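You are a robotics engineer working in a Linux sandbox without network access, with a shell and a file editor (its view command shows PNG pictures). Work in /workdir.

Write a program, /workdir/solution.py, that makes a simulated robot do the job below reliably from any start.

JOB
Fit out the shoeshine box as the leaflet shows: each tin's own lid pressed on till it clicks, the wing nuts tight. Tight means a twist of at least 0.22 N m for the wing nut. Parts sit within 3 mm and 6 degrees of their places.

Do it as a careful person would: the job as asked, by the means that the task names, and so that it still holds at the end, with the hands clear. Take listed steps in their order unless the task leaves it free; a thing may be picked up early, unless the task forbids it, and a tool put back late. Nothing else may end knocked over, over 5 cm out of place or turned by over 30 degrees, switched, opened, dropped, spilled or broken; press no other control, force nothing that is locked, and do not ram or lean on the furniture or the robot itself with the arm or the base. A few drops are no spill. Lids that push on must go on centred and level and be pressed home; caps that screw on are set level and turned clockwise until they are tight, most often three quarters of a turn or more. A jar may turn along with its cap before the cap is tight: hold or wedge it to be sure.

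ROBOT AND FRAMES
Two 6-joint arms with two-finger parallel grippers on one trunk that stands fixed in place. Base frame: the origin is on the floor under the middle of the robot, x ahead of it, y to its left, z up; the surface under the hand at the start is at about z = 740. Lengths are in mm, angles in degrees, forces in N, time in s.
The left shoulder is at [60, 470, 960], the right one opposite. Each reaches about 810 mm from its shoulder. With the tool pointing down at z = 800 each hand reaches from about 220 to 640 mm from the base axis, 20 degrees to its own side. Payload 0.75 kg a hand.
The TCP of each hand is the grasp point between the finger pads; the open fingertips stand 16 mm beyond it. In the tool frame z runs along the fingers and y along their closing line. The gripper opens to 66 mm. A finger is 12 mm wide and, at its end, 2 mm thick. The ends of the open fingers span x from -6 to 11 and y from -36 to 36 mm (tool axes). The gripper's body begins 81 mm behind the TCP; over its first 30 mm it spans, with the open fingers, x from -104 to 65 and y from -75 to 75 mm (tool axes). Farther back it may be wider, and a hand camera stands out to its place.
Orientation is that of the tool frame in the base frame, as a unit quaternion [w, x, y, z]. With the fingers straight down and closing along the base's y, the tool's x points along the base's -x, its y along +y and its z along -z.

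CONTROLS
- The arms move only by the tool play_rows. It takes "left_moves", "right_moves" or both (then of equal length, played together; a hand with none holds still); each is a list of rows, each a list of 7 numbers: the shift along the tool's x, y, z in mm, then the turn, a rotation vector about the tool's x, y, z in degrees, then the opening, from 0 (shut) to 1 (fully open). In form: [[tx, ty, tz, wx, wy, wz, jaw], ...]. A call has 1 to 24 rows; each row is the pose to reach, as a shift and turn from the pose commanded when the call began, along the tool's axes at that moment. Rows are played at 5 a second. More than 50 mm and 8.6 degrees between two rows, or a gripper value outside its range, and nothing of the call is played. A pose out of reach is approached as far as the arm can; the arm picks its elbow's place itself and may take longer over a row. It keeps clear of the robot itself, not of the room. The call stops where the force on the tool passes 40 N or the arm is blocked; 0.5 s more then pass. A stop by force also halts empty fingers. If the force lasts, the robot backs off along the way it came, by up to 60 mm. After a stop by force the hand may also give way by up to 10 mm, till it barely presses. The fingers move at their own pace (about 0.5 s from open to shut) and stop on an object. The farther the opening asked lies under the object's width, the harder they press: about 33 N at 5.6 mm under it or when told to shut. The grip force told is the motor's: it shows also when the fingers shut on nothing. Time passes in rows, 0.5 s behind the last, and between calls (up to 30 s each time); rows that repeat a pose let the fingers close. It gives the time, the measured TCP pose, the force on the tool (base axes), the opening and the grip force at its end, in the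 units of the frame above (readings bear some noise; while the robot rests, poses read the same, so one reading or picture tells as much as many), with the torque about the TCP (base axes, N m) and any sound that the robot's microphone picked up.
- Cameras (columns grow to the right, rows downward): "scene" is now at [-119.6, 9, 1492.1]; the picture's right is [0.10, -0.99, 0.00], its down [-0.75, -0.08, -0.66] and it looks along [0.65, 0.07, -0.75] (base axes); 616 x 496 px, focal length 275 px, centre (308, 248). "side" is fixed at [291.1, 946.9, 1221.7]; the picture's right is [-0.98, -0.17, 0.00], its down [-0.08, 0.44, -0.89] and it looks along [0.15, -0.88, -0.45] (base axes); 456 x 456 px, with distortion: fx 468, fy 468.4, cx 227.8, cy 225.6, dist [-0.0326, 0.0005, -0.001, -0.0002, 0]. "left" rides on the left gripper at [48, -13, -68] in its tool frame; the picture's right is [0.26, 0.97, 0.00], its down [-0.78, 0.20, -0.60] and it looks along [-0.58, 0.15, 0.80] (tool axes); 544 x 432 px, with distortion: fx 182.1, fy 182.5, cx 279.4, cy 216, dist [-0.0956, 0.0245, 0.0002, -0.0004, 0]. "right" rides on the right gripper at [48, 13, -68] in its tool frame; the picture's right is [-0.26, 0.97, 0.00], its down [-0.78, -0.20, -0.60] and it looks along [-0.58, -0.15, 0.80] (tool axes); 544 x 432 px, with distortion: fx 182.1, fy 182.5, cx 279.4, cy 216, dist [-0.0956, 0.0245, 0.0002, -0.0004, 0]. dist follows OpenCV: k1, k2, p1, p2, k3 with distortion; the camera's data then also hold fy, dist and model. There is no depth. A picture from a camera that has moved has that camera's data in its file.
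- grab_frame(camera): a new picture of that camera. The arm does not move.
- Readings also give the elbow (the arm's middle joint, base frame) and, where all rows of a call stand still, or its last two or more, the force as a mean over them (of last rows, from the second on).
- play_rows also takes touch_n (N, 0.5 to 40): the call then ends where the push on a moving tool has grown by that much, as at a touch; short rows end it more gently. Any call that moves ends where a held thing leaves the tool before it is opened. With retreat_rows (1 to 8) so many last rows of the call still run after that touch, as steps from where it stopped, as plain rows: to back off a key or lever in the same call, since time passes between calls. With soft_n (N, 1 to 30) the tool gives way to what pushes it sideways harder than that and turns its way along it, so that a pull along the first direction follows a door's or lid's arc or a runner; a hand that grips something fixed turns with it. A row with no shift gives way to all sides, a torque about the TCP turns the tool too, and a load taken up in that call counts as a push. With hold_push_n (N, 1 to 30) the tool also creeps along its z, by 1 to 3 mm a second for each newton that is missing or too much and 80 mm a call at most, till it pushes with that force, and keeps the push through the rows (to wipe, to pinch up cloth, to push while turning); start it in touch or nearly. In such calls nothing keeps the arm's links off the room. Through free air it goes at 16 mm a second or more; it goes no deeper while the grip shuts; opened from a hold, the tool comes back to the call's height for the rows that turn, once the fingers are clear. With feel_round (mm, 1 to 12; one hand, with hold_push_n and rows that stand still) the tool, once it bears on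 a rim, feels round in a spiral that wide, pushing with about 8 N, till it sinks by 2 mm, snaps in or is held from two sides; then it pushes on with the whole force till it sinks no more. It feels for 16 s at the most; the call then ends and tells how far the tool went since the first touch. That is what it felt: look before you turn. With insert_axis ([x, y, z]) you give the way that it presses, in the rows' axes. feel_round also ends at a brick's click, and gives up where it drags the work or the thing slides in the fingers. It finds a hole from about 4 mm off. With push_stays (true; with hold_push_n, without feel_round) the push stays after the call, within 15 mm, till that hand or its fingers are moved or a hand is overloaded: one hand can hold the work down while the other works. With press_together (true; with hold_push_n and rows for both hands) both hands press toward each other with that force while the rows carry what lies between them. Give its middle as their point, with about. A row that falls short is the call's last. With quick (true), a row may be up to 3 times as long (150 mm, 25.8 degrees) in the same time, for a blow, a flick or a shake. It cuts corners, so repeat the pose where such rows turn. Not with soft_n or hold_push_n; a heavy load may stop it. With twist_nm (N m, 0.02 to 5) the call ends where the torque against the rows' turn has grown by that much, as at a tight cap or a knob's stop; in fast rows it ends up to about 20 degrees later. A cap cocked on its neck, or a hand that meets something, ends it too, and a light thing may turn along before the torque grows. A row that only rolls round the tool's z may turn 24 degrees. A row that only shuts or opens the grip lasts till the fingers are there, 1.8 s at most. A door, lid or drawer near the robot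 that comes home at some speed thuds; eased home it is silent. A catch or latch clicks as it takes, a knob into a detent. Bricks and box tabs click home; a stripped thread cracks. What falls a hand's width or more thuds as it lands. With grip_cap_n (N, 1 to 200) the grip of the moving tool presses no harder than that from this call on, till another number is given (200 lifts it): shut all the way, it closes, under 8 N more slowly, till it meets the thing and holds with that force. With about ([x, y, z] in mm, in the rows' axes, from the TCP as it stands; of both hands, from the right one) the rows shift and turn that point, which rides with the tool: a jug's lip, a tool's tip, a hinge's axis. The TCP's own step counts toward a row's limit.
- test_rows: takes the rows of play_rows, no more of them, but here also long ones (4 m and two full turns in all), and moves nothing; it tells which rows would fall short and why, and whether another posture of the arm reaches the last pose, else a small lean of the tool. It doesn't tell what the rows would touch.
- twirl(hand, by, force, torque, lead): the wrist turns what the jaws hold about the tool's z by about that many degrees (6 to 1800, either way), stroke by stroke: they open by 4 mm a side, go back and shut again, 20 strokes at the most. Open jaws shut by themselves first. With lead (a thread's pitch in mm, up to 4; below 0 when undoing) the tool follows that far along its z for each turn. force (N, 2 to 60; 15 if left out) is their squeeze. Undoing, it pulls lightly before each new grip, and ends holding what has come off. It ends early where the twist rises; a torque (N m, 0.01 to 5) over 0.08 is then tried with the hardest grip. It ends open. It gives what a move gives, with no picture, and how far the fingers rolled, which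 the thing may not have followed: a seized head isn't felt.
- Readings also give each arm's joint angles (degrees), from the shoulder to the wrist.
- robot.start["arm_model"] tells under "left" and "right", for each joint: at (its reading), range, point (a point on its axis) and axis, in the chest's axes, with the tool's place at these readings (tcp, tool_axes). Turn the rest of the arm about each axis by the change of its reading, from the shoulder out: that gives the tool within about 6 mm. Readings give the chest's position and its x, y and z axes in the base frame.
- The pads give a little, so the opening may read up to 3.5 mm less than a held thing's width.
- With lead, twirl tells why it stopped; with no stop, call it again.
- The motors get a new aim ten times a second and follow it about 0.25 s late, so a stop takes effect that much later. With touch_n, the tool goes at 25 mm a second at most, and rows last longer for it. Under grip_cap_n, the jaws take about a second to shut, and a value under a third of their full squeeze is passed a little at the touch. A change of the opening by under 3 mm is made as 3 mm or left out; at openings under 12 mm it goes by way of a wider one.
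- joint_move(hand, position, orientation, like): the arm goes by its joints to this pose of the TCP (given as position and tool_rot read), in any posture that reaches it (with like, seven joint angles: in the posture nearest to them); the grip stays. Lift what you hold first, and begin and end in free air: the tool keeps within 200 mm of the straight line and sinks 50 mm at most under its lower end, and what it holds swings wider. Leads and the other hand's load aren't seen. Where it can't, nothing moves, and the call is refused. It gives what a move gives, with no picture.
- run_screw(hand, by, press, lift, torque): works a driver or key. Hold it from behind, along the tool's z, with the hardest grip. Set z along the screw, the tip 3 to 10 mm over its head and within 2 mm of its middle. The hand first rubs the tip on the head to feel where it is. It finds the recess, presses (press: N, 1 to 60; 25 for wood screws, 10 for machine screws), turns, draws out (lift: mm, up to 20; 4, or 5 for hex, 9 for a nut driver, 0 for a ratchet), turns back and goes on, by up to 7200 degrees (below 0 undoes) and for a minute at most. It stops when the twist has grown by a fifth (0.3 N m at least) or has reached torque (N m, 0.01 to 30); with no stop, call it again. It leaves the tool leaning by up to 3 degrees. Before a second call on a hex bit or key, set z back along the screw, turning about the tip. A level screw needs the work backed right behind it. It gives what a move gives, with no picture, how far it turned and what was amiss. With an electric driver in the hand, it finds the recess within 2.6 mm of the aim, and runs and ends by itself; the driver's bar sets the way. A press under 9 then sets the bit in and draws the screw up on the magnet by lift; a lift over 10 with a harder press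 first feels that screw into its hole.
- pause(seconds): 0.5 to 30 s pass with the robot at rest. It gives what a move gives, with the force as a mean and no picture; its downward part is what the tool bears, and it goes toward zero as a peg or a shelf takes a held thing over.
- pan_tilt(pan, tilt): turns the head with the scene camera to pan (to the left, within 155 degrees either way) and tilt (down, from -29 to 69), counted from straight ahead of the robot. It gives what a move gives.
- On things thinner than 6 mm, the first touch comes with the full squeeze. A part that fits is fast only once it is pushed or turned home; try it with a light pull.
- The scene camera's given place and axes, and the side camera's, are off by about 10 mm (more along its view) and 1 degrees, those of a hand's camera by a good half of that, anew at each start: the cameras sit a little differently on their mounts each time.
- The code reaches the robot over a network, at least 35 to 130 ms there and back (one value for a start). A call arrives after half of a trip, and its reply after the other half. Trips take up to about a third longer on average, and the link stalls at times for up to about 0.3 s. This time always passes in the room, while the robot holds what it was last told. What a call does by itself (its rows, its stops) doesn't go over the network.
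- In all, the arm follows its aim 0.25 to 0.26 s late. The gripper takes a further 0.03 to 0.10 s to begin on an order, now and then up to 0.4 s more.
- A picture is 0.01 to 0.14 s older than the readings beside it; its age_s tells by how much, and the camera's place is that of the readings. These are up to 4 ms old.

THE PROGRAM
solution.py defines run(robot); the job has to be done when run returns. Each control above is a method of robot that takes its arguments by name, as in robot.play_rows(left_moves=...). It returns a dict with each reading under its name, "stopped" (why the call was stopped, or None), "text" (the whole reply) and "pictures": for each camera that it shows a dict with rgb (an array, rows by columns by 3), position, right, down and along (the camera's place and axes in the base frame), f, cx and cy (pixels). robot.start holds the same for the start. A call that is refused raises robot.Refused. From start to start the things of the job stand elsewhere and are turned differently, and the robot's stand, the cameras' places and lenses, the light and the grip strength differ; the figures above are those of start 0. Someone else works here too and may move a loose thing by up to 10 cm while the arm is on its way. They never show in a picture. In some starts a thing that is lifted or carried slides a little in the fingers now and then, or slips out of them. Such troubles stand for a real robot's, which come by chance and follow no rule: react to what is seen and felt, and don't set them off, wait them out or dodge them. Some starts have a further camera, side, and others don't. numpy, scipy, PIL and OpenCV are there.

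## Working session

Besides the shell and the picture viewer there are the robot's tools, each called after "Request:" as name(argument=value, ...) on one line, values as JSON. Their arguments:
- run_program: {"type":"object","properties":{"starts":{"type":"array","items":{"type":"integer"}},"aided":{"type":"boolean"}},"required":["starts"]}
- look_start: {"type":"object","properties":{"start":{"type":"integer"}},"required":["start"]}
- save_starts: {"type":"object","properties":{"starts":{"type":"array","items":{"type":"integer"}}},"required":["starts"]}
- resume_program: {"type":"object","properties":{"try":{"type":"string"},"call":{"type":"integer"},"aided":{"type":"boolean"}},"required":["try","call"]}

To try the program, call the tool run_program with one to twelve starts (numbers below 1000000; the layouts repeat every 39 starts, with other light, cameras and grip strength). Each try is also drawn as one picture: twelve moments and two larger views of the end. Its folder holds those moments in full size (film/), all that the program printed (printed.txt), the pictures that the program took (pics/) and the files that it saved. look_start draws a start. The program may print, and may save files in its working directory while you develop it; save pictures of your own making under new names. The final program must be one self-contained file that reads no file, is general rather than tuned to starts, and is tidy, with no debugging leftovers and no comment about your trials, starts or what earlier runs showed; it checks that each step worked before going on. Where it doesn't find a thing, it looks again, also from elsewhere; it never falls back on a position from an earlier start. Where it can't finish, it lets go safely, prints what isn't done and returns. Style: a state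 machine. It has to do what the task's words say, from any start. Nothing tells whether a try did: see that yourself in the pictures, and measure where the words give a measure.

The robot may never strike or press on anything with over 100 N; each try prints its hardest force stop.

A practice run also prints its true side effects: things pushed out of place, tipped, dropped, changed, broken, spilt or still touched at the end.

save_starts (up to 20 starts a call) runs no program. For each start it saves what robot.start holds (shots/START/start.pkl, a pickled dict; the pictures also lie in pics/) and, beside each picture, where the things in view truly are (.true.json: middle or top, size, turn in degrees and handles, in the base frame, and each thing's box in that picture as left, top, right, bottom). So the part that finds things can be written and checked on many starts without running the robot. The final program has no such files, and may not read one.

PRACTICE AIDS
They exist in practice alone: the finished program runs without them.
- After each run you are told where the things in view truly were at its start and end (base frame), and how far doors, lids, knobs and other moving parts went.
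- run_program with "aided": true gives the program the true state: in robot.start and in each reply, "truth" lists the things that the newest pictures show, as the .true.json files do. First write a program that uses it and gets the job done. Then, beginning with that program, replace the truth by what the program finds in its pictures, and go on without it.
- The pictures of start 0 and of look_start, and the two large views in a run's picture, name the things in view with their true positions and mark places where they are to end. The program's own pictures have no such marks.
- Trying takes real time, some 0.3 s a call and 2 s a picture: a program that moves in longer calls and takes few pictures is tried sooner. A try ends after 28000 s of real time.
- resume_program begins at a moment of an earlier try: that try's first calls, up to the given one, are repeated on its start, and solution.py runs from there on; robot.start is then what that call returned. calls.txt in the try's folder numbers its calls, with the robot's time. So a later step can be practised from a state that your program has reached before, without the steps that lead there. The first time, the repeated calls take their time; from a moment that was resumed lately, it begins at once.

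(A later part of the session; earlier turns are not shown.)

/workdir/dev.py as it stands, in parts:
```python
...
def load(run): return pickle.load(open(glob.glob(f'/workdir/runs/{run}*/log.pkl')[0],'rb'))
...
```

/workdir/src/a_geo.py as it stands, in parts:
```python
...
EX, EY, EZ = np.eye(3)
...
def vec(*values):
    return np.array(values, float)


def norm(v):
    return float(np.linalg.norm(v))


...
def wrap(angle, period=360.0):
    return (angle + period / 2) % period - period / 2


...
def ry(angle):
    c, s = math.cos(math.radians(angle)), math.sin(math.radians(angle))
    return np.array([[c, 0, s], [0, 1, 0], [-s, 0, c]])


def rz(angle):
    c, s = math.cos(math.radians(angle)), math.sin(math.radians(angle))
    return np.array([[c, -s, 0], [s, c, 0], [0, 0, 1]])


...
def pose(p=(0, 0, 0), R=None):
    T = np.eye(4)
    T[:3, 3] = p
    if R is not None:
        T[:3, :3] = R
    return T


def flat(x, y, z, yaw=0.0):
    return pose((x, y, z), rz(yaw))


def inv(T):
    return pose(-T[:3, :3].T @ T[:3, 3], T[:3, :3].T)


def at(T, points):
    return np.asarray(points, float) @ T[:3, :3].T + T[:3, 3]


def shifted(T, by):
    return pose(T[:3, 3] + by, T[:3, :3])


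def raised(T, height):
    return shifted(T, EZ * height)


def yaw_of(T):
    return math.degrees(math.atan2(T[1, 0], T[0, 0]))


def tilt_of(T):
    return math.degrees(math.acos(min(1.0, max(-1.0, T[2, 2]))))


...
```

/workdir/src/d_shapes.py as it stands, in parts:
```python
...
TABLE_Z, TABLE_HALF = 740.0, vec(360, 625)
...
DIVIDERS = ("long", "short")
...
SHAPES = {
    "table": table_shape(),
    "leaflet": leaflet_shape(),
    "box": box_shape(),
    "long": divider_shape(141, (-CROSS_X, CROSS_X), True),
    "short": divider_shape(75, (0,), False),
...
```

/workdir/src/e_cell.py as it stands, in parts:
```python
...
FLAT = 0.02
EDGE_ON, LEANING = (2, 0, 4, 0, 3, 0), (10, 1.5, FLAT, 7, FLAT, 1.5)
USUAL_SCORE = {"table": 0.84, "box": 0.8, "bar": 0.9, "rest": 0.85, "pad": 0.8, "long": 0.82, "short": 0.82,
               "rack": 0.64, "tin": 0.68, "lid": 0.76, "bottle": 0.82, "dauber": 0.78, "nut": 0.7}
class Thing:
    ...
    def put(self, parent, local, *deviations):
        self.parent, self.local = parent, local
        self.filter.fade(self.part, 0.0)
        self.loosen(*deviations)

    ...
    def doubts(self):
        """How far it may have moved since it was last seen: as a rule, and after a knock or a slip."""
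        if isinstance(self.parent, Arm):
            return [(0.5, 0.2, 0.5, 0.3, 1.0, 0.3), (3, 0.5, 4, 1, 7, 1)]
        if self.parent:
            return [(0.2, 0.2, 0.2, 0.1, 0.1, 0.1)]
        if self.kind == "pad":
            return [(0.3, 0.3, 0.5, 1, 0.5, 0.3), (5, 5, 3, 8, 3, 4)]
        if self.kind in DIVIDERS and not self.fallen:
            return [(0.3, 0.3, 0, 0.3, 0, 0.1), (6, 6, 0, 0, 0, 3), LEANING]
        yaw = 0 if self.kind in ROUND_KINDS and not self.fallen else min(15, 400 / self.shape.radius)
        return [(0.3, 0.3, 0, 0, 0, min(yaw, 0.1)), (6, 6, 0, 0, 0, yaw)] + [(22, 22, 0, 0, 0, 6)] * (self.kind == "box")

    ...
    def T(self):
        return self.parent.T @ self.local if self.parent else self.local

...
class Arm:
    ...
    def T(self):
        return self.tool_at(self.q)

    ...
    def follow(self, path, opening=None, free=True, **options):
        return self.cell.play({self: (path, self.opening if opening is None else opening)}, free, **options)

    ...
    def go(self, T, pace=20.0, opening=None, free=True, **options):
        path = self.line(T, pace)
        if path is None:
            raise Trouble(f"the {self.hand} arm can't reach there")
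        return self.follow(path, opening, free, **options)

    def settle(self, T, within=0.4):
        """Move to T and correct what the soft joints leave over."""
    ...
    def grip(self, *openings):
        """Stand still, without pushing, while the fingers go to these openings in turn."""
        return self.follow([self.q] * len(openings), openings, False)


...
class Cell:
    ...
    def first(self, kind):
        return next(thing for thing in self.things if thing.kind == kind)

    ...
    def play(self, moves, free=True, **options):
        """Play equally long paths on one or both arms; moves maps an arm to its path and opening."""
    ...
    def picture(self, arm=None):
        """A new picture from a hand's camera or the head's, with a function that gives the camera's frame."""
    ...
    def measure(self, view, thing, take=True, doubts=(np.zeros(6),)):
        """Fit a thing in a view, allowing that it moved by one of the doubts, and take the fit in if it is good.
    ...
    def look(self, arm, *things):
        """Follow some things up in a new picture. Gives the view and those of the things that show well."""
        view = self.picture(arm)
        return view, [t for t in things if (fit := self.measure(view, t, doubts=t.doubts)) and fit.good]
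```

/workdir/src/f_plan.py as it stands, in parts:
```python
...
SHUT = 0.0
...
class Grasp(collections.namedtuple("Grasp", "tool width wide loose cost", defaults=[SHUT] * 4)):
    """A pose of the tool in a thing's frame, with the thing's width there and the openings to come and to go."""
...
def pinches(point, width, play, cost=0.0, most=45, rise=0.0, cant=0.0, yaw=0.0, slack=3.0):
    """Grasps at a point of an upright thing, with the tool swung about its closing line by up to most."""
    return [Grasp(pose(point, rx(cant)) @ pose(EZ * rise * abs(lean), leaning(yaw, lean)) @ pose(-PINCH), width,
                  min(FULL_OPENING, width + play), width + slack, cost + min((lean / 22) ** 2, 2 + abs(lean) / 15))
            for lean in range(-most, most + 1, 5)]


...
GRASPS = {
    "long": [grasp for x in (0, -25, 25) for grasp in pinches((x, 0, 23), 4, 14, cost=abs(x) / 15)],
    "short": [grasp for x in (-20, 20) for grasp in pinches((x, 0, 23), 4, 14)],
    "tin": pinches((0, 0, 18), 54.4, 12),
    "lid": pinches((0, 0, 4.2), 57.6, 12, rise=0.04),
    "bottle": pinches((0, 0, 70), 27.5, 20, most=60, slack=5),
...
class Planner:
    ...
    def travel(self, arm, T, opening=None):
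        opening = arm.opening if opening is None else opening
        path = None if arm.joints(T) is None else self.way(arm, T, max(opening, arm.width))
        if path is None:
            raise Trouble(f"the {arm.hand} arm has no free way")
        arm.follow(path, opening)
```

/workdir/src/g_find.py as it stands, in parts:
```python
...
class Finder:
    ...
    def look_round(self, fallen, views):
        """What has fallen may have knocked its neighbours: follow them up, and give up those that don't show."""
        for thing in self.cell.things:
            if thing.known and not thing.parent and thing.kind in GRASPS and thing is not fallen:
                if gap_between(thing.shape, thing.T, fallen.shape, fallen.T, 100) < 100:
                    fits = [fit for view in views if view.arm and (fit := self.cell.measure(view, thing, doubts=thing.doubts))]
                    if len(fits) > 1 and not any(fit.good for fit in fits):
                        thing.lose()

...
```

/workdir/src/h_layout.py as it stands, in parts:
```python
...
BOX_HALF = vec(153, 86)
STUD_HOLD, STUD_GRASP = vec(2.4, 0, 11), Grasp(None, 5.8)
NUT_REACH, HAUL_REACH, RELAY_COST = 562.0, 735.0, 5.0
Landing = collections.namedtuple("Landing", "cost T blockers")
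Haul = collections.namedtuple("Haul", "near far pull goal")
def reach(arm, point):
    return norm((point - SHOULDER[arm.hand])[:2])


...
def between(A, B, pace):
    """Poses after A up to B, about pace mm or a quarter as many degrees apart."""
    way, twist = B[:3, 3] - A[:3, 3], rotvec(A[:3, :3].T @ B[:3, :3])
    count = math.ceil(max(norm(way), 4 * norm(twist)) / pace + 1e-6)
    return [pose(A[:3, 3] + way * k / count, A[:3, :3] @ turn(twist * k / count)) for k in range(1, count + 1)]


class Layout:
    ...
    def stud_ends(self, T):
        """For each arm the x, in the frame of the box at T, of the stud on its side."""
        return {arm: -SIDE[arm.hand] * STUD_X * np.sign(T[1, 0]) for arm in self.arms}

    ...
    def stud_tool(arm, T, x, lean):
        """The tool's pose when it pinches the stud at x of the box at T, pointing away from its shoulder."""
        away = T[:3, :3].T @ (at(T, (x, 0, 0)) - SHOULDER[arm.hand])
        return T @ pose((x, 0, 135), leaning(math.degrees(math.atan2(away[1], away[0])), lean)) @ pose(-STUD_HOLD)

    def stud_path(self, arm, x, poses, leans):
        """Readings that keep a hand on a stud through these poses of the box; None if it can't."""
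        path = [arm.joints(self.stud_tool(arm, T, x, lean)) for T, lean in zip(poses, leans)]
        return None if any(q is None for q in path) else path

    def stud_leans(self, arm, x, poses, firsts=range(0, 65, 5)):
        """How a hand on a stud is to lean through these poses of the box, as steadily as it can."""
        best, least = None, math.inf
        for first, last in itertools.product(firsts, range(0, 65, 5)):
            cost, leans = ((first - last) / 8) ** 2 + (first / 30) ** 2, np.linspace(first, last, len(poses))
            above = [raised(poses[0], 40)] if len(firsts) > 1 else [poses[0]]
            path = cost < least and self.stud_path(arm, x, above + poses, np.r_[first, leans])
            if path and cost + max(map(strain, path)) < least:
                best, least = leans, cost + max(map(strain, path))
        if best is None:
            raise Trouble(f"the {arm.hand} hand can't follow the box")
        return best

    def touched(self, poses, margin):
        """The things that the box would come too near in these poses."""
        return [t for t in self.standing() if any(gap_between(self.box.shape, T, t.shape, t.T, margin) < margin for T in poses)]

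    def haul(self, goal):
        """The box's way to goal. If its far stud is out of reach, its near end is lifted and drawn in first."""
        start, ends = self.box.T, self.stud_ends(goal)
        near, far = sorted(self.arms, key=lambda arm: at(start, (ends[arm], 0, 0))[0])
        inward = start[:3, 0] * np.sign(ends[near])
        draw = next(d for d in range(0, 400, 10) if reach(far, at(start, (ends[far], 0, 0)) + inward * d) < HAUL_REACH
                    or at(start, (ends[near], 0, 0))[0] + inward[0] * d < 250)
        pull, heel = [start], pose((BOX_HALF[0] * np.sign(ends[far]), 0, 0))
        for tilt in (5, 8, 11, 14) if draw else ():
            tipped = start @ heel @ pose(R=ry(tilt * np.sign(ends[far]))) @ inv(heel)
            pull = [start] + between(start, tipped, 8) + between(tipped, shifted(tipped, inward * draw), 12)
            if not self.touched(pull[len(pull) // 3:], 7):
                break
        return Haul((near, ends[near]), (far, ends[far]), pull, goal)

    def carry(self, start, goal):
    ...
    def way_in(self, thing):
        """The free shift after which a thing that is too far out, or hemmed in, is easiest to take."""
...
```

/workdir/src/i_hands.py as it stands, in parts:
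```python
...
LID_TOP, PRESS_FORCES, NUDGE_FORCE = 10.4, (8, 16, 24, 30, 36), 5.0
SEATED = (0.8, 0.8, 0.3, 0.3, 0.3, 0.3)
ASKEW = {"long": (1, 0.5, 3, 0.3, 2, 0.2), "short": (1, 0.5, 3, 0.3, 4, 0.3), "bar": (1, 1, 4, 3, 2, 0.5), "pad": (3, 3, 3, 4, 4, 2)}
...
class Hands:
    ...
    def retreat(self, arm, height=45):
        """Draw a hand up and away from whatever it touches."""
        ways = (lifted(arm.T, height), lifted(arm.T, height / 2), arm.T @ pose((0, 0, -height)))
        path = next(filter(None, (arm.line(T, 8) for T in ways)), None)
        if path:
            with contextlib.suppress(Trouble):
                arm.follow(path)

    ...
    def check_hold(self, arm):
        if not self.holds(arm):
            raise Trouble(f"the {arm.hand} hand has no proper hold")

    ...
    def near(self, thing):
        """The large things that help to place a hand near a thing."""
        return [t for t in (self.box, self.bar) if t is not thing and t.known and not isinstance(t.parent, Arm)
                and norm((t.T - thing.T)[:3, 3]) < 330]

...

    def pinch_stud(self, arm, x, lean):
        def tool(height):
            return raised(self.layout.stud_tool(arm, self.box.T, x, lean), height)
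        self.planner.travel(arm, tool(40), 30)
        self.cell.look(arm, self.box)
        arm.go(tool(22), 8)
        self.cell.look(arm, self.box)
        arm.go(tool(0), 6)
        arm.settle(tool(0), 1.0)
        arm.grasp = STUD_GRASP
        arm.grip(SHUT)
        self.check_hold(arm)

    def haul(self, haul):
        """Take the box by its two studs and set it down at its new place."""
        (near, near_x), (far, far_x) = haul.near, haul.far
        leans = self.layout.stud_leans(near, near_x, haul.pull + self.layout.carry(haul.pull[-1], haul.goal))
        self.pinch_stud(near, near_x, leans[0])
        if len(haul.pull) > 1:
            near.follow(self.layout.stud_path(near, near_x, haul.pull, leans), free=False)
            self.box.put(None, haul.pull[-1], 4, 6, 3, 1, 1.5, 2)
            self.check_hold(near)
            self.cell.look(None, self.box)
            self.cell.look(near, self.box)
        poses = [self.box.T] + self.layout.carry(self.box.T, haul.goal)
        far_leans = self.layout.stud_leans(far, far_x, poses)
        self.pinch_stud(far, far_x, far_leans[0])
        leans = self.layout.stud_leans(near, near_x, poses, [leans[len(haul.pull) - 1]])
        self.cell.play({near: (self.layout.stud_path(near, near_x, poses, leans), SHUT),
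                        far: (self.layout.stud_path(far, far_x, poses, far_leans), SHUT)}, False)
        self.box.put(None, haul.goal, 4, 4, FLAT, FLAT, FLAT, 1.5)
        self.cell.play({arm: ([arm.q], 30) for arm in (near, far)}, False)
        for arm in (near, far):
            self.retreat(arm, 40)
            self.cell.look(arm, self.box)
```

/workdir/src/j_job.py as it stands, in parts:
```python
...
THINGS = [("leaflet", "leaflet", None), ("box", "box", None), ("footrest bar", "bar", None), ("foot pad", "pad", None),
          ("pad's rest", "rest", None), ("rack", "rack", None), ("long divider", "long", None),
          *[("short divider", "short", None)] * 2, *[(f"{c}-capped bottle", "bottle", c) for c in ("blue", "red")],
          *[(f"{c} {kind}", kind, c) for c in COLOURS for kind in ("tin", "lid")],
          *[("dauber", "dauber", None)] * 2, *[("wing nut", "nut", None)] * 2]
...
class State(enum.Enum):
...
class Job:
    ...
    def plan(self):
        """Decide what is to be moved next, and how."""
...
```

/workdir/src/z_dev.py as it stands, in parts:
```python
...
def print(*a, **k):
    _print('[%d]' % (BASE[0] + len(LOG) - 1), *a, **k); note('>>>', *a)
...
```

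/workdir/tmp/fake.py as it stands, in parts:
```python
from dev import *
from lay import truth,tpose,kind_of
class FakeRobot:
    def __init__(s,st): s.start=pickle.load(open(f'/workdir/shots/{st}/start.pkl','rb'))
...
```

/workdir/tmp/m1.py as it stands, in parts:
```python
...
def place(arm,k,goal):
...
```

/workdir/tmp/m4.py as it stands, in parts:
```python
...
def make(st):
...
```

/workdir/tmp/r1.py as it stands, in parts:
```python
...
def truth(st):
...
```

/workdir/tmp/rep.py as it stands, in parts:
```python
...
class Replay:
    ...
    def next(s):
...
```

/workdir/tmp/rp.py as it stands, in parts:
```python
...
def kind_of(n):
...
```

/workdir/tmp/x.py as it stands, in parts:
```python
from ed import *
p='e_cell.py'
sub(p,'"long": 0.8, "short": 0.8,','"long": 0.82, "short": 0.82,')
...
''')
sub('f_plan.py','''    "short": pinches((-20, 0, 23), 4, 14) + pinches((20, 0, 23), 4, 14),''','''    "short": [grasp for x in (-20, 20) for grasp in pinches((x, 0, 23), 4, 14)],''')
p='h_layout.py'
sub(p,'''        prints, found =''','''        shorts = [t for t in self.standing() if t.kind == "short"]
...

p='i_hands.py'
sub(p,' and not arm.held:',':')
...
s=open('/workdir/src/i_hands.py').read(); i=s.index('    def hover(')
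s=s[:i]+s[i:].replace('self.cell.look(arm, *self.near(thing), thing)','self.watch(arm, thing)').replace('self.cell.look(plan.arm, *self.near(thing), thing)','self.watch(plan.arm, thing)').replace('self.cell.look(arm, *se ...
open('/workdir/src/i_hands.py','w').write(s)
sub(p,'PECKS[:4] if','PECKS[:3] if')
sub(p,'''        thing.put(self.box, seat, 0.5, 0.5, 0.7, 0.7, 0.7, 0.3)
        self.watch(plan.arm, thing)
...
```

```bash
cd /workdir && cp -r src src_bak13 && cat > tmp/e1.py <<'E'
from tmp.ed import *
sub('e_cell.py','(6, 6, 0, 0, 0, 3), LEANING]','(6, 6, 0, 0, 0, 3)]')
sub('g_find.py','''                    fits = [fit for view in views if view.arm and (fit := self.cell.measure(view, thing, doubts=thing.doubts))]
''','''                    doubts = thing.doubts + [LEANING] * (thing.kind in DIVIDERS and not thing.fallen)
                    fits = [fit for view in views if view.arm and (fit := self.cell.measure(view, thing, doubts=doubts))]
''')
sub('f_plan.py','''    "long": [grasp for x in (0, -25, 25) for grasp in pinches((x, 0, 23), 4, 14, cost=abs(x) / 15)],
    "short": [grasp for x in (-20, 20) for grasp in pinches((x, 0, 23), 4, 14)],
''','''    "long": [grasp for x in (0, -25, 25) for z, cost in ((23, 0), (28, 8)) for grasp in pinches((x, 0, z), 4, 14, cost + abs(x) / 15)],
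    "short": [grasp for x in (-20, 20) for z, cost in ((23, 0), (28, 8)) for grasp in pinches((x, 0, z), 4, 14, cost)],
''')
sub('h_layout.py','STUD_HOLD, STUD_GRASP = vec(2.4, 0, 11), Grasp(None, 5.8)','STUD_HOLD, HOLD_Z, STUD_GRASP = vec(2.4, 0, 11), 135.0, Grasp(None, 5.8)')
sub('h_layout.py','pose((x, 0, 135), leaning','pose((x, 0, HOLD_Z), leaning')
sub('h_layout.py','562.0, 735.0, 5.0','562.0, 690.0, 5.0')
cut('i_hands.py','    def pinch_stud(',None,'''    def pinch_stud(self, arm, x, lean):
        def tool(height):
            return raised(self.layout.stud_tool(arm, self.box.T, x, lean), height)
        self.planner.travel(arm, tool(40), 30)
        self.cell.measure(self.cell.picture(arm), self.box, doubts=self.box.doubts + [PERCHED])
        arm.go(tool(22), 8)
        self.cell.look(arm, self.box)
        arm.go(tool(0), 6)
        arm.settle(tool(0), 1.0)
        arm.grasp = STUD_GRASP
        arm.grip(SHUT)
        self.check_hold(arm)

    def haul(self, haul):
        """Take the box by its two studs and set it down at its new place."""
        (near, near_x), (far, far_x) = haul.near, haul.far
        leans = self.layout.stud_leans(near, near_x, haul.pull + self.layout.carry(haul.pull[-1], haul.goal))
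        self.pinch_stud(near, near_x, leans[0])
        if len(haul.pull) > 1:
            near.follow(self.layout.stud_path(near, near_x, haul.pull, leans), free=False)
            self.box.put(None, haul.pull[-1], 4, 6, 3, 1, 1.5, 2)
            self.check_hold(near)
            self.cell.look(None, self.box)
            self.cell.look(near, self.box)
        self.pinch_stud(far, far_x, self.layout.stud_leans(far, far_x, [self.box.T] + self.layout.carry(self.box.T, haul.goal))[0])
        for _ in range(5):
            self.carry((near, far) if near_x > 0 else (far, near), haul.goal)
            if norm((self.box.T - haul.goal)[:3, 3] * vec(0.5, 0.5, 1)) < 8 and abs(wrap(yaw_of(self.box.T) - yaw_of(haul.goal))) < 5:
                break
        self.box.put(None, flat(*self.box.T[:2, 3], TABLE_Z, yaw_of(self.box.T)), 4, 4, FLAT, FLAT, FLAT, 1.5)
        self.cell.play({arm: ([arm.q], 30) for arm in (near, far)}, False)
        for arm in (near, far):
            self.retreat(arm, 40)
            self.cell.look(arm, self.box)

    def carry(self, arms, goal):
        """Take the box toward goal, from where the hands hold it by its studs (that at its +x end first)."""
        def follow_hands():
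            ends = np.array([at(arm.T, STUD_HOLD) for arm in arms])
            x, y, z = ends[0] - ends[1]
            R = rz(math.degrees(math.atan2(y, x))) @ ry(-math.degrees(math.atan2(z, math.hypot(x, y))))
            self.box.put(None, pose(ends.mean(0), R) @ pose(-HOLD_Z * EZ), *PERCHED)
            return math.hypot(x, y, z) / 2

        half = follow_hands()
        poses, moves = [self.box.T] + self.layout.carry(self.box.T, goal), {}
        for arm, x in zip(arms, (half, -half)):
            self.check_hold(arm)
            leans = self.layout.stud_leans(arm, x, poses, [180 - tilt_of(inv(self.box.T) @ arm.T)])
            moves[arm] = self.layout.stud_path(arm, x, poses, leans), SHUT
        self.cell.play(moves, False)
        follow_hands()
''')
sub('i_hands.py','SEATED = (0.8, 0.8, 0.3, 0.3, 0.3, 0.3)','SEATED, PERCHED = (0.8, 0.8, 0.3, 0.3, 0.3, 0.3), (10, 10, 8, 3, 3, 3)')
E
./py tmp/e1.py; cat tmp/m4.py | head -50; ls tmp/m*.py; cat tmp/st1_*.txt | wc -l
```

```text
from fake import *
W={**pickle.load(open('tmp/worlds0.pkl','rb')),**pickle.load(open('tmp/worlds1.pkl','rb'))}
def make(st):
    job=Job(FakeRobot(0)); park(job.cell); w=list(W[st]); kinds=[k for k,_,_ in w]
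    if 'rack' not in kinds:
        L=[T for k,c,T in w if k=='long'][0]; S=np.mean([T[:3,3] for k,c,T in w if k in('long','short')],0); w.append(('rack',None,flat(*S[:2],740,yaw_of(L))))
    pz=[t for t in truth(st) if 'pad' in t['name']][0]
    if pz['tilt']==0: w=[(k,c,flat(*T[:2,3],pz['foot_top_z'][0],yaw_of(T)) if k=='pad' else T) for k,c,T in w]
    for k,c,T in w:
        t=next((t for t in job.cell.things if (t.kind,t.colour)==(k,c) and not t.known),None)
        if t: t.put(None,T,np.zeros(6))
    return job
def sim(st,stop=None):
    t0=time.time(); job=make(st); out='%d '%st
    for n in range(70):
        try: s=job.plan()
        except Trouble as e:
            out+='FAIL(%s) '%e
            if stop: return job
            if not job.box_is_set: break
            s=State.CHECK; job.task.thing=job.thing; job.thing.put(job.box,job.task.seat,np.zeros(6)); job.thing.seated=True
        if s is State.FINISH: break
        if s is State.SEARCH: out+='missing-%s '%job.task.kind; job.task.done=True
        if s is State.SLIDE:
            w=job.layout.way_in(job.thing); st_=[job.planner.poke(a,job.thing,job.thing.summit()) for a in job.layout.arms]
            out+='DRAW%s%s '%(w[:2],[s and round(s.cost) for s in st_]); job.thing.local=shifted(job.thing.T,w)
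        if s is State.MOVE_BOX:
            h=job.haul; L=job.layout; c=L.carry(h.pull[-1],h.goal); out+='BOX(%.0f,%.0f,%.0f)%s'%(*h.goal[:2,3],yaw_of(h.goal),'p'*(len(h.pull)>1))
            for (a,x),ps in ((h.near,h.pull+c),(h.far,h.pull[-1:]+c)):
                try: L.stud_leans(a,x,ps)
                except Trouble: out+='FAIL '
            job.box.local=h.goal; out+=' '
        if s is State.APPROACH:
            p,t=job.leg,job.thing; out+=('' if job.box_is_set else '~')+t.kind[:2]+'%s%.0f'%(p.arm.hand[0].upper(),p.cost)+('d%d'%p.place.drop if p.place.drop>8 else '')
            t.put(p.goal.parent,p.goal.local@p.place.twin,np.zeros(6))
            if p.goal is job.task.goal: t.seated=True; job.task.thing=t; s=State.CHECK; out+=' '
            else: out+='>'
        if s is State.CHECK: job.task.done=True
    print(out,'%.0fs'%(time.time()-t0),flush=True)
if __name__=='__main__':
    for st in eval(sys.argv[1]): sim(st)
tmp/m.py
tmp/m1.py
tmp/m2.py
tmp/m3.py
tmp/m4.py
tmp/m5.py
tmp/m6.py
tmp/m7.py
tmp/mkworlds.py
tmp/mont.py
21
```

```bash
cd /workdir && cat > tmp/m8.py <<'E'
from m4 import *
for st in eval(sys.argv[1]):
    job=make(st); out='%d '%st
    for n in range(20):
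        try: s=job.plan()
        except Trouble as e: out+='FAIL %s'%e; break
        if s is State.APPROACH:
            p,t=job.leg,job.thing; out+=t.kind[:3]+'%.0f '%p.cost; t.put(p.goal.parent,p.goal.local@p.place.twin,np.zeros(6))
        elif s is State.SLIDE:
            w=job.layout.way_in(job.thing); out+='DRAW '; job.thing.local=shifted(job.thing.T,w)
        elif s is State.MOVE_BOX:
            h=job.haul; L=job.layout; c=L.carry(h.pull[-1],h.goal); out+='BOX(%.0f,%.0f,%.0f) draw %.0f tilt %.0f lift %.0f'%(*h.goal[:2,3],yaw_of(h.goal),norm((h.pull[-1]-h.pull[0])[:2,3]),tilt_of(h.pull[-1]),max(T[2,3] for T in c)-740)
            for (a,x),ps in ((h.near,h.pull+c),(h.far,h.pull[-1:]+c)):
                try:
                    le=L.stud_leans(a,x,ps); P=np.array(L.stud_path(a,x,ps,le)); out+=' %s lean %.0f-%.0f q2min %.0f strain %.1f'%(a.hand[0],le[0],le[-1],P[:,2].min(),max(map(strain,P)))
                except Trouble: out+='FAIL '
            out+=' nearx %.0f'%at(h.pull[-1],(h.near[1],0,0))[0]
            break
        else: out+=s.name; break
    print(out,flush=True)
E
./py tmp/m8.py "[1,2,4,5,7,10,12,14,15,18,20,37,38]"
```

```text
1 tin0 bar2 BOX(420,30,-80) draw 169 tilt 5 lift 32 r lean 5-5 q2min 62 strain 0.0 l lean 50-35 q2min 39 strain 4.7 nearx 242
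2 tin0 bar0 BOX(420,40,-80) draw 139 tilt 8 lift 32 l lean 30-30 q2min 45 strain 2.2 r lean 45-40 q2min 42 strain 5.1 nearx 301
4 tin0 nut0 bar4 BOX(420,40,-80) draw 159 tilt 5 lift 32 l lean 40-30 q2min 47 strain 2.0 r lean 40-35 q2min 46 strain 2.1 nearx 313
5 lid0 dau0 BOX(460,80,-95) draw 0 tilt 0 lift 10 l lean 15-15 q2min 59 strain 0.0 r lean 35-35 q2min 50 strain 1.3 nearx 602
7 bot0 lid0 bar1 BOX(420,50,-80) draw 79 tilt 5 lift 32 l lean 15-15 q2min 60 strain 0.0 r lean 40-35 q2min 47 strain 1.9 nearx 301
10 bar2 BOX(420,50,-85) draw 249 tilt 5 lift 55 l lean 25-25 q2min 57 strain 0.4 r lean 45-35 q2min 52 strain 2.2 nearx 245
12 tin0 lid0 FAIL there is no room for the box
14 tin0 lid0 BOX(510,-10,-90) draw 159 tilt 8 lift 32 l lean 25-25 q2min 58 strain 0.0 r lean 45-35 q2min 50 strain 1.6 nearx 270
15 lid0 tin0 nut0 nut0 bar0 BOX(420,40,-80) draw 0 tilt 0 lift 10 r lean 35-30 q2min 53 strain 0.4 l lean 20-20 q2min 60 strain 0.0 nearx 607
18 bot0 tin0 bar1 BOX(420,10,-85) draw 79 tilt 5 lift 32 l lean 30-30 q2min 49 strain 1.5 r lean 40-35 q2min 45 strain 3.0 nearx 335
20 bar1 BOX(420,50,-75) draw 59 tilt 5 lift 32 r lean 40-35 q2min 52 strain 1.5 l lean 40-30 q2min 46 strain 2.3 nearx 364
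37 bot0 lid0 tin0 BOX(480,70,-100) draw 99 tilt 8 lift 32 r lean 25-25 q2min 58 strain 0.0 l lean 45-35 q2min 50 strain 2.6 nearx 294
38 bot0 tin0 BOX(450,30,-80) draw 129 tilt 8 lift 55 l lean 20-20 q2min 57 strain 0.0 r lean 45-35 q2min 48 strain 1.6 nearx 255
```

```bash
cd /workdir && cat > tmp/e1.py <<'E'
from tmp.ed import *
cut('h_layout.py','    def haul(self, goal):','    def carry(self','''    def haul(self, goal):
        """The box's way to goal. If its far stud is hard to reach, its near end is lifted and drawn in first."""
        start, ends = self.box.T, self.stud_ends(goal)
        near, far = sorted(self.arms, key=lambda arm: at(start, (ends[arm], 0, 0))[0])
        inward, heel = start[:3, 0] * np.sign(ends[near]), pose((BOX_HALF[0] * np.sign(ends[far]), 0, 0))
        for most, tilt in itertools.product(HAUL_REACHES, (5, 8, 11, 14)):
            draw = next(d for d in range(0, 400, 10) if reach(far, at(start, (ends[far], 0, 0)) + inward * d) < most
                        or at(start, (ends[near], 0, 0))[0] + inward[0] * d < 250)
            tipped = start @ heel @ pose(R=ry(tilt * np.sign(ends[far]))) @ inv(heel)
            pull = [start] + (between(start, tipped, 8) + between(tipped, shifted(tipped, inward * draw), 12) if draw else [])
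            if not draw or not self.touched(pull[1:], 5) or most == HAUL_REACHES[-1] and not self.touched(pull[len(pull) // 3:], 7):
                break
        return Haul((near, ends[near]), (far, ends[far]), pull, goal)

''')
sub('h_layout.py','NUT_REACH, HAUL_REACH, RELAY_COST = 562.0, 690.0, 5.0','NUT_REACH, HAUL_REACHES, RELAY_COST = 562.0, (690, 715, 735), 5.0')
sub('h_layout.py','''            if path and cost + max(map(strain, path)) < least:
                best, least = leans, cost + max(map(strain, path))''','''            if path and (cost := cost + 3 * max(map(strain, path))) < least:
                best, least = leans, cost''')
E
./py tmp/e1.py; ./py tmp/m8.py "[1,2,4,5,7,10,12,14,15,18,20,37,38]";  cat tmp/st1_*.txt | wc -l
```

```text
1 tin0 bar2 BOX(420,30,-80) draw 169 tilt 5 lift 32 r lean 5-5 q2min 62 strain 0.0 l lean 55-30 q2min 48 strain 3.0 nearx 242
2 tin0 bar0 BOX(420,40,-80) draw 139 tilt 5 lift 32 l lean 35-25 q2min 58 strain 0.4 r lean 45-30 q2min 52 strain 0.5 nearx 299
4 tin0 nut0 bar4 BOX(420,40,-80) draw 159 tilt 5 lift 32 l lean 40-30 q2min 47 strain 2.0 r lean 45-30 q2min 55 strain 0.5 nearx 313
5 lid0 dau0 BOX(460,80,-95) draw 0 tilt 0 lift 10 l lean 20-20 q2min 67 strain 0.0 r lean 40-30 q2min 57 strain 0.2 nearx 602
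7 bot0 lid0 bar1 BOX(420,50,-80) draw 79 tilt 5 lift 32 l lean 15-15 q2min 60 strain 0.0 r lean 45-30 q2min 56 strain 0.4 nearx 301
10 bar2 BOX(420,50,-85) draw 249 tilt 5 lift 55 l lean 25-20 q2min 57 strain 0.0 r lean 45-30 q2min 52 strain 0.4 nearx 245
12 bar0 BOX(420,10,-85) draw 67 tilt 11 lift 55 r lean 25-25 q2min 61 strain 0.0 l lean 50-30 q2min 46 strain 1.8 nearx 413
14 tin0 lid0 BOX(510,-10,-90) draw 159 tilt 8 lift 32 l lean 25-25 q2min 58 strain 0.0 r lean 45-35 q2min 50 strain 1.6 nearx 270
15 lid0 tin0 nut0 nut0 bar0 BOX(420,40,-80) draw 0 tilt 0 lift 10 r lean 35-30 q2min 53 strain 0.4 l lean 20-20 q2min 60 strain 0.0 nearx 607
18 bot0 tin0 bar1 BOX(420,10,-85) draw 79 tilt 5 lift 32 l lean 35-25 q2min 57 strain 0.2 r lean 45-30 q2min 54 strain 1.0 nearx 335
20 bar1 BOX(420,50,-75) draw 59 tilt 5 lift 32 r lean 40-30 q2min 51 strain 0.6 l lean 45-25 q2min 55 strain 0.6 nearx 364
37 bot0 lid0 tin0 BOX(480,70,-100) draw 99 tilt 8 lift 32 r lean 25-25 q2min 58 strain 0.0 l lean 45-30 q2min 50 strain 0.8 nearx 294
38 bot0 tin0 BOX(450,30,-80) draw 129 tilt 8 lift 55 l lean 20-20 q2min 57 strain 0.0 r lean 50-30 q2min 56 strain 0.5 nearx 255
31
```

```bash
cd /workdir && cat > tmp/st2.py <<'E'
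from dev import *
from r1 import truth
import re
D={}
for p in (0,1):
    D.update(pickle.load(open(f'tmp/st1_{p}.pkl','rb')))
rows=[]
for run,(C,F) in sorted(D.items()):
    st=int(run.split('start')[1]); tr=truth(st%39)
    for kind,colour,T,fits in F:
        if kind in DIVIDERS: continue
        ts=[t for t in tr if kind_of(t['name'])==kind and (colour is None or colour in t['name'])]
        err=min([norm(vec(*t['centre'][:2])-at(T,SHAPES[kind].middle)[:2]) for t in ts]) if ts else -1
        c=[x for x in C if x[0]==kind and x[1]==colour and norm((x[3]-T)[:2,3])<20]
        c=max(c,key=lambda x:x[2]+2*(x[4] or 0)) if c else None
        fs=[f for f in fits if f]; us=USUAL_SCORE[kind]
        ag=(sum(a*s/us for s,a in fs)+4)/(sum(a for s,a in fs)+5)
        rows.append((kind,colour,run,err,c and c[2],c and c[4],ag,sum(a for s,a in fs),len(fs),T[:2,3]))
    miss=[(k,n) for k,n in collections.Counter(k for _,k,_ in THINGS if k in GRASPS).items() if sum(f[0]==k for f in F)!=n]
    if miss: print(run,'missing',miss)
for kind in ('bar','pad','bottle','tin','lid','dauber','nut'):
    R=[r for r in rows if r[0]==kind and r[4] is not None]; A=np.array([r[4:8] for r in R],float)
    print(kind,len(R),'vote',np.percentile(A[:,0],(0,5,20,50)).round(2),'edge',np.percentile(A[:,1],(0,5,20,50)).round(2),'agree',np.percentile(A[:,2],(0,5,20,50)).round(2),'amount',np.percentile(A[:,3],(0,5,20,50)).round(0))
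    for r in R:
        if r[3]>20 or r[4]+2*r[5]<np.percentile(A[:,0]+2*A[:,1],7): print('   ',r[1],r[2],'err %.0f vote %.2f edge %.2f agree %.2f amount %.0f n %d'%r[3:9],r[9].round())
E
./py tmp/st2.py
```

```text
Traceback (most recent call last):
  File "/workdir/tmp/st2.py", line 12, in <module>
    ts=[t for t in tr if kind_of(t['name'])==kind and (colour is None or colour in t['name'])]
                         ^^^^^^^
NameError: name 'kind_of' is not defined. Did you mean: 'skin_of'?
```

```bash
cd /workdir && grep -n "def kind_of" -A4 src/z_dev.py | head; cat src/z_dev.py | head -90; sed -i "s/^import re/import re\nkind_of=lambda n: next((k for w,k in (('rest','rest') if 'pad' in n and 'rest' in n.split() else ('@',0),('lid','lid'),('tin','tin'),('bottle','bottle'),('dauber','dauber'),('bar','bar'),('pad','pad')) if w in n),None)/" tmp/st2.py; ./py -c "
from r1 import truth
print([t['name'] for t in truth(0)])"
```

```text
61:def kind_of(n):
62-    for w in ('box', 'long', 'short', 'lid', 'tin', 'bottle', 'dauber', 'bar', 'pad', 'nut'):
63-        if w in n: return w
64-def tpose(t): return flat(t['centre'][0], t['centre'][1], t['foot_top_z'][0], t['yaw'])
65-ITEMS = []


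# ================================================================ DEV ONLY
import pickle, time, traceback, os, glob, sys
LOG = []
np.set_printoptions(precision=2, suppress=True, linewidth=200)
def _strip(o):
    o = dict(o)
    if 'pictures' in o: o['pictures'] = {k: {a: b for a, b in v.items() if a != 'rgb'} for k, v in o['pictures'].items() if k != 'side'}
    return o
class Rec:
    def __init__(s, r):
        s._r = r; s.start = dict(r.start); s.Refused = r.Refused; LOG.append(('start', {}, _strip(r.start))); s.seen = {}; s.last_truth = []; s.clock = 0; s.note(r.start)
    def note(s, o):
        if o.get('truth'): s.last_truth = o['truth']
        if 'clock' in o: s.clock = o['clock']
    def __getattr__(s, n):
        f = getattr(s._r, n)
        def g(**k):
            o = f(**k); LOG.append((n, k, _strip(o))); s.note(o)
            extra = [l for l in o['text'].split('\n') if l and not l.startswith(('clock', 'left_', 'right_', 'chest', 'head pan', 'left joints allow', 'right joints allow', 'taken', 'stops so far'))]
            if o.get('stopped') or extra: say('   !!', n, o.get('stopped'), extra)
            return o
        return g
BASE = [0]
TRACE = []
def note(*a):
    if not TRACE: TRACE.append(open('trace.txt', 'w'))
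    _print(*a, file=TRACE[0], flush=True)
_print = print
def print(*a, **k):
    _print('[%d]' % (BASE[0] + len(LOG) - 1), *a, **k); note('>>>', *a)
def say(*a): note('[%d]' % (BASE[0] + len(LOG) - 1), *a)
class _P(pickle.Pickler):
    def persistent_id(s, o):
        if o is Stance or o is Plan or o is Haul or o is Landing: return 'class ' + o.__name__
        if isinstance(o, State): return 'state ' + o.name
        if isinstance(o, Rec): return 'robot'
        if isinstance(o, type) and globals().get(o.__name__) is o and o.__module__ == __name__: return 'class ' + o.__name__
        if isinstance(o, Shape):
            for k, v in SHAPES.items():
                if v is o: return 'shape ' + k
class _U(pickle.Unpickler):
    def persistent_load(s, i):
        return s.robot if i == 'robot' else State[i[6:]] if i.startswith('state') else globals()[i[6:]] if i.startswith('class') else SHAPES[i[6:]]
def keep(state, label=''):
    n = BASE[0] + len(LOG) - 1
    with open('ck_%04d.pkl' % n, 'wb') as f: _P(f).dump(state)
    if label: say('checkpoint', label)
def restore(robot, tryname, n):
    BASE[0] = n
    u = _U(open('/workdir/runs/%s/ck_%04d.pkl' % (tryname, n), 'rb')); u.robot = robot
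    return u.load()
def run(robot):
    t = time.time(); c = time.process_time()
    try: main(Rec(robot))
    except BaseException: traceback.print_exc(file=sys.stdout)
    finally:
        print('calls', len(LOG), 'real %.0f cpu %.0f' % (time.time() - t, time.process_time() - c))
        pickle.dump(LOG, open('log.pkl', 'wb')); pickle.dump((BASE[0], ITEMS), open('items.pkl', 'wb'))
def kind_of(n):
    for w in ('box', 'long', 'short', 'lid', 'tin', 'bottle', 'dauber', 'bar', 'pad', 'nut'):
        if w in n: return w
def tpose(t): return flat(t['centre'][0], t['centre'][1], t['foot_top_z'][0], t['yaw'])
ITEMS = []
_measure = Cell.measure
def _logged(self, view, thing, *a, **k):
    fr = thing.frame().seen_from(view.frame())
    item = dict(call=view.call, name=thing.name, kind=thing.kind, T0=fr.T, spread=self.filter.spread(fr), cam=view.frame().T, held=isinstance(thing.parent, Arm),
                arm=view.arm and (view.arm.width, inv(view.frame().T) @ view.arm.T), others=[(t.kind, inv(view.frame().T) @ t.T) for t in self.things if t.known and t is not thing])
    f = _measure(self, view, thing, *a, **k)
    item.update(T=f and f.T, score=f and f.score); ITEMS.append(item)
    return f
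Cell.measure = _logged
_picture = Cell.picture
def _numbered(self, *a, **k):
    v = _picture(self, *a, **k); v.call = BASE[0] + len(LOG) - 1; return v
Cell.picture = _numbered
['shoeshine box', 'long divider', 'short divider', 'short divider', 'small black polish tin', 'small brown polish tin', 'small neutral polish tin', 'blue-capped bottle', 'red-capped bottle', 'round dauber', 'round dauber', 'footrest bar', 'rubber-topped foot pad', 'black tin lid', 'brown tin lid', 'neutral tin lid']
```

```bash
cd /workdir && ./py tmp/st2.py
```

```text
044_start188 missing [('pad', 1)]
044_start190 missing [('pad', 1)]Traceback (most recent call last):
  File "/workdir/tmp/st2.py", line 24, in <module>
    print(kind,len(R),'vote',np.percentile(A[:,0],(0,5,20,50)).round(2),'edge',np.percentile(A[:,1],(0,5,20,50)).round(2),'agree',np.percentile(A[:,2],(0,5,20,50)).round(2),'amount',np.percentile(A[:,3],(0,5,20,50)).round(0))
                                           ~^^^^^
IndexError: too many indices for array: array is 1-dimensional, but 2 were indexed
```

```bash
cd /workdir && sed -i "s/for kind in ('bar','pad'/for kind in ('pad'/" tmp/st2.py && ./py tmp/st2.py;  cat tmp/st1_*.txt | wc -l
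```

```text
044_start188 missing [('pad', 1)]
044_start190 missing [('pad', 1)]
pad 34 vote [0.26 0.33 0.39 0.56] edge [0.69 0.74 0.78 0.82] agree [0.89 0.91 0.97 1.  ] amount [ 97. 102. 133. 185.]
    None 035_start117 err 6 vote 0.39 edge 0.79 agree 1.00 amount 135 n 5 [ 391. -454.]
    None 038_start135 err 5 vote 0.26 edge 0.69 agree 1.05 amount 104 n 4 [ 397. -460.]
    None 044_start186 err 3 vote 0.40 edge 0.78 agree 0.99 amount 97 n 4 [ 347. -435.]
bottle 72 vote [0.11 0.19 0.27 0.38] edge [0.64 0.68 0.71 0.74] agree [0.82 0.83 0.88 0.91] amount [ 45.  63. 104. 158.]
    red 035_start126 err 3 vote 0.11 edge 0.67 agree 0.84 amount 64 n 3 [423. 592.]
    blue 038_start137 err 2 vote 0.25 edge 0.68 agree 0.87 amount 45 n 2 [418. 558.]
    blue 044_start186 err 4 vote 0.13 edge 0.74 agree 0.93 amount 89 n 4 [362. 359.]
    blue 044_start189 err 6 vote 0.11 edge 0.74 agree 0.95 amount 108 n 4 [462. 524.]
    blue 044_start190 err 3 vote 0.21 edge 0.72 agree 0.87 amount 148 n 5 [409. 313.]
tin 108 vote [0.29 0.44 0.66 0.74] edge [0.61 0.64 0.68 0.73] agree [0.88 0.94 1.   1.08] amount [ 75.  83. 129. 188.]
    brown 035_start122 err 5 vote 0.29 edge 0.75 agree 1.14 amount 83 n 2 [294. 281.]
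    black 035_start124 err 9 vote 0.53 edge 0.71 agree 1.05 amount 132 n 4 [362. 345.]
    neutral 038_start140 err 6 vote 0.38 edge 0.64 agree 0.94 amount 77 n 2 [308. 371.]
    black 038_start141 err 1 vote 0.37 edge 0.67 agree 0.98 amount 212 n 6 [456. 334.]
    neutral 038_start141 err 2 vote 0.70 edge 0.62 agree 0.89 amount 167 n 5 [339. 217.]
    black 038_start143 err 3 vote 0.33 edge 0.73 agree 1.08 amount 152 n 4 [365. 326.]
    black 044_start187 err 2 vote 0.55 edge 0.72 agree 1.06 amount 244 n 6 [476. 392.]
    black 044_start189 err 5 vote 0.41 edge 0.72 agree 1.12 amount 75 n 3 [354. 543.]
lid 108 vote [0.22 0.31 0.51 0.64] edge [0.6  0.63 0.7  0.72] agree [0.8  0.86 0.95 0.99] amount [43. 48. 54. 87.]
    neutral 035_start125 err 5 vote 0.46 edge 0.62 agree 0.84 amount 66 n 2 [288. 372.]
    brown 035_start126 err 2 vote 0.22 edge 0.64 agree 0.89 amount 64 n 2 [281. 302.]
    brown 038_start134 err 8 vote 0.26 edge 0.61 agree 0.84 amount 60 n 2 [300. 283.]
    black 038_start136 err 2 vote 0.29 edge 0.65 agree 0.90 amount 54 n 2 [288. 562.]
    black 038_start141 err 1 vote 0.25 edge 0.70 agree 0.98 amount 55 n 3 [332. 358.]
    neutral 044_start186 err 4 vote 0.32 edge 0.64 agree 0.85 amount 159 n 6 [460. 338.]
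    black 044_start187 err 1 vote 0.24 edge 0.71 agree 0.99 amount 54 n 2 [306. 343.]
    brown 044_start191 err 9 vote 0.31 edge 0.71 agree 0.98 amount 62 n 2 [309. 287.]
dauber 72 vote [0.44 0.55 0.63 0.72] edge [0.67 0.71 0.73 0.76] agree [0.87 0.93 0.97 1.01] amount [ 34.  43.  75. 114.]
    None 035_start122 err 7 vote 0.52 edge 0.74 agree 0.97 amount 94 n 5 [ 652. -125.]
    None 038_start133 err 6 vote 0.44 edge 0.79 agree 1.01 amount 142 n 7 [612. -92.]
    None 038_start137 err 6 vote 0.60 edge 0.72 agree 0.95 amount 82 n 5 [ 725. -407.]
    None 038_start137 err 5 vote 0.54 edge 0.73 agree 0.96 amount 104 n 5 [692. -89.]
    None 038_start141 err 3 vote 0.63 edge 0.70 agree 0.91 amount 83 n 5 [ 695. -316.]
nut 72 vote [0.17 0.26 0.34 0.45] edge [0.42 0.53 0.7  0.73] agree [0.58 0.74 1.04 1.11] amount [12. 35. 38. 53.]
    None 035_start120 err -1 vote 0.36 edge 0.42 agree 0.60 amount 89 n 6 [ 590. -299.]
    None 035_start126 err -1 vote 0.39 edge 0.50 agree 0.72 amount 38 n 3 [ 405. -189.]
    None 038_start132 err -1 vote 0.41 edge 0.53 agree 0.75 amount 19 n 2 [702. 235.]
    None 038_start141 err -1 vote 0.34 edge 0.53 agree 0.58 amount 50 n 5 [ 455. -237.]
    None 044_start185 err -1 vote 0.17 edge 0.44 agree 0.58 amount 49 n 3 [374. 217.]
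36
```

```bash
cd /workdir && cat tmp/rp.py; sed -n 1,80p dev.py
```

```text
# replay of a recorded survey through the real Job; usage: rp.py PATTERN [v]
from dev import *
from r1 import truth
def kind_of(n):
    for w in ('box','long','short','lid','tin','bottle','dauber','bar','pad','nut'):
        if w in n: return w
class Replay:
    class Refused(Exception): pass
    def __init__(s,run):
        s.log=load(run); s.P=pics(run); s.i=0; s.start=s.log[0][2]
        for h in('left','right'): s.start['pictures'][h]['rgb']=np.zeros((432,544,3),np.uint8)
    def nxt(s): return next((i for i in range(s.i+1,len(s.log)) if s.log[i][0]=='grab_frame'),len(s.log))
    def play_rows(s,**k):
        h=list(k)[0]; c=[i for i in range(s.i+1,s.nxt()) if s.log[i][0]=='play_rows' and h in s.log[i][1]]
        return s.log[c[-1] if c else s.i-1][2]
    def pan_tilt(s,**k): return {}
    def grab_frame(s,camera):
        s.i=s.nxt(); o=s.log[s.i][2]; d=dict(o['pictures'][camera]); d['rgb']=cv2.imread(s.P[s.i]+'.png')[:,:,::-1]; return dict(pictures={camera:d})
def start_of(run): return int(run.split('start')[1])
def errors(run,job):
    out={}
    for t in job.things:
        ts=[u for u in truth(start_of(run)%39) if kind_of(u['name'])==t.kind and (t.colour is None or t.colour in u['name'])]
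        out[t.name]=max(out.get(t.name,0),999 if not t.known else min(norm(at(t.T,t.shape.middle)[:2]-u['centre'][:2]) for u in ts) if ts else 0)
    return out
def surveys(pat):
    rs=[os.path.basename(d) for d in sorted(glob.glob('/workdir/runs/'+pat))]
    return [r for r in rs if os.path.exists(f'/workdir/runs/{r}/log.pkl') and [c[0] for c in load(r)[1:4]]==['play_rows','pan_tilt','grab_frame'] and sum(c[0]=='grab_frame' for c in load(r))>8]
if __name__=='__main__':
    if len(sys.argv)>2:
        _m=Cell.measure
        def m(self,view,t,take=True,**k):
            f=_m(self,view,t,take,**k)
            if t.kind in('box','bar','table','leaflet') and (take or sys._getframe(1).f_code.co_name!='<genexpr>'): print(' ',view.arm.hand[0] if view.arm else 'h',t.kind,f and '%.2f/%.0f'%(f.score,f.amount),t.T[:2,3].round(),'*'*take,end=';')
            return f
        Cell.measure=m
    _ag=Finder.agreement; AG=[]
    def ag(s,v,t): AG.append(_ag(s,v,t)); return AG[-1]
    Finder.agreement=ag
    for run in surveys(sys.argv[1]):
        del AG[:]
        t0=time.time(); job=Job(Replay(run)); job.survey(); e=errors(run,job)
        print(run,'%.0fs box %.0f worst'%(time.time()-t0,e['box']),{k:round(v) for k,v in e.items() if v>16},'table',job.finder.table.T[:2,3].round(),len(AG)//6,np.round(AG[-6:],2),flush=True)
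import glob,pickle,sys,os,json,time
for _f in sorted(glob.glob(os.environ.get('SRC','/workdir/src')+'/[a-y]_*.py')): exec(compile(open(_f).read(),_f,'exec'))
sys.path.insert(0,'/workdir/tmp')
from mont import mont
np.set_printoptions(precision=2,suppress=True,linewidth=190)
def rp(o,h):
    q=o[h+'_tool_rot']; return pose(o[h+'_position'],Rotation.from_quat([q[1],q[2],q[3],q[0]]).as_matrix())
def load(run): return pickle.load(open(glob.glob(f'/workdir/runs/{run}*/log.pkl')[0],'rb'))
def canvas(view,s=3,gamma=0.8):
    a=(255*(view.rgb[:,:,::-1]/255)**gamma).astype(np.uint8)
    return cv2.resize(a,None,fx=s,fy=s,interpolation=cv2.INTER_CUBIC)
def draw(im,view,shape,T,screens=(),col=(0,255,0)):
    s=im.shape[1]/view.width
    rows=seen_pieces(view,shape,T,screens)[0]
    a=view.project(at(T,rows[:,:3]-rows[:,3:6]*.6)); b=view.project(at(T,rows[:,:3]+rows[:,3:6]*.6))
    for p,q in zip(a,b): cv2.line(im,tuple(np.rint(((p+.5)*s-.5)*16).astype(int)),tuple(np.rint(((q+.5)*s-.5)*16).astype(int)),col,1,cv2.LINE_AA,4)
    return im
def flip(im): return cv2.rotate(im,cv2.ROTATE_180)
def adj(T):
    R=T[:3,:3]; A=np.zeros((6,6)); A[:3,:3]=R; A[3:,3:]=R; A[:3,3:]=skew(T[:3,3])@R*math.pi/180; return A
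def refine(build,P,free,items,iters=6,verbose=True,blurs=(1.5,1.2,1.0,0.8,0.7,0.7)):
    """items: list of dict(view,T,screens[,spread]); refines params P[free] and poses jointly"""
    for it in range(iters):
        cache={}
        def shapes(kw):
            key=tuple(kw.items())
            if key not in cache: cache[key]=(build(**P,**kw),[build(**{**P,n:P[n]+0.003},**kw) for n in free])
            return cache[key]
        n=len(free); H=np.eye(n)/3.0**2; g=np.zeros(n); keep=[]; tot=0; cnt=0
        for I in items:
            v,T=I['view'],I['T']; shape,alt=shapes(I.get('kw',{}))
            rows,idx=seen_pieces(v,shape,T,I.get('screens',()))
            if len(rows)<6: keep.append(None); continue
            e=Edges(v,rows,T,4); eye=inv(T)[:3,3]
            base=shape.pieces(eye)[0]
            Jp=[]
            for a in alt:
                r2=a.pieces(eye)[0] if len(a.cones) else a.rows
                Jp.append(((r2[idx,:3]-rows[:,:3])/0.003*e.slopes).sum(1) if len(r2)==len(base) else np.zeros(len(rows)))
            Jp=np.array(Jp).T.reshape(len(rows),n)
            off,tr=e.nearest(np.zeros(6),blurs[min(it,len(blurs)-1)]); w=tr*e.weights/0.7**2
            A=(e.jacobian*w[:,None]).T@e.jacobian+np.linalg.inv(I.get('spread',np.eye(6)*25)); B=(e.jacobian*w[:,None]).T@Jp; b=(e.jacobian*w[:,None]).T@off
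            if 'T0' in I: b=b-np.linalg.inv(I['spread'])@unstep(inv(I['T0'])@T)
            Ai=np.linalg.inv(A); H+=(Jp*w[:,None]).T@Jp-B.T@Ai@B; g+=(Jp*w[:,None]).T@off-B.T@Ai@b; keep.append((Ai,B,b))
            tot+=tr@e.weights; cnt+=e.weights.sum()
        d=np.linalg.solve(H,g)*1.3
        for k,nm in enumerate(free): P[nm]+=d[k]
        for I,K in zip(items,keep):
            if K: I['T']=I['T']@step(K[0]@(K[2]-K[1]@d))
    sd=np.sqrt(np.diag(np.linalg.inv(H)))
    if verbose: print('score %.3f'%(tot/cnt),' '.join(f'{n}={P[n]:.2f}({s:.2f})' for n,s in zip(free,sd)))
    return P
def pic(path):
    d=json.load(open(path+'.json')); d['rgb']=cv2.imread(path+'.png')[:,:,::-1]; return View(d)
def pics(run,base=0):
    """call number -> picture path (without extension)"""
    d=glob.glob(f'/workdir/runs/{run}*')[0]; log=load(run)
    calls=[base+i for i,c in enumerate(log) if c[0]=='grab_frame']
    fs=sorted(glob.glob(d+'/pics/*.png'),key=lambda f:int(os.path.basename(f).split('_')[0]))
    return dict(zip(calls[::-1],[f[:-4] for f in fs[::-1]]))
def sheet(ims,cols,out='/workdir/tmp/a.png'):
    h=max(a.shape[0] for a in ims); w=max(a.shape[1] for a in ims)
    ims=[cv2.copyMakeBorder(a,0,h-a.shape[0],0,w-a.shape[1],0) for a in ims]
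    while len(ims)%cols: ims.append(ims[0]*0)
    cv2.imwrite(out,np.vstack([np.hstack(ims[i:i+cols]) for i in range(0,len(ims),cols)]))
def label(im,t): im=im.copy(); cv2.putText(im,str(t),(3,16),0,.55,(0,255,255),1); return im
class _U(pickle.Unpickler):
    def persistent_load(s, i): return None if i=='robot' else State[i[6:]] if i.startswith('state') else globals()[i[6:]] if i.startswith('class') else SHAPES[i[6:]]
def ck(run,n): return _U(open(glob.glob(f'/workdir/runs/{run}*/ck_{n:04d}.pkl')[0],'rb')).load()
```

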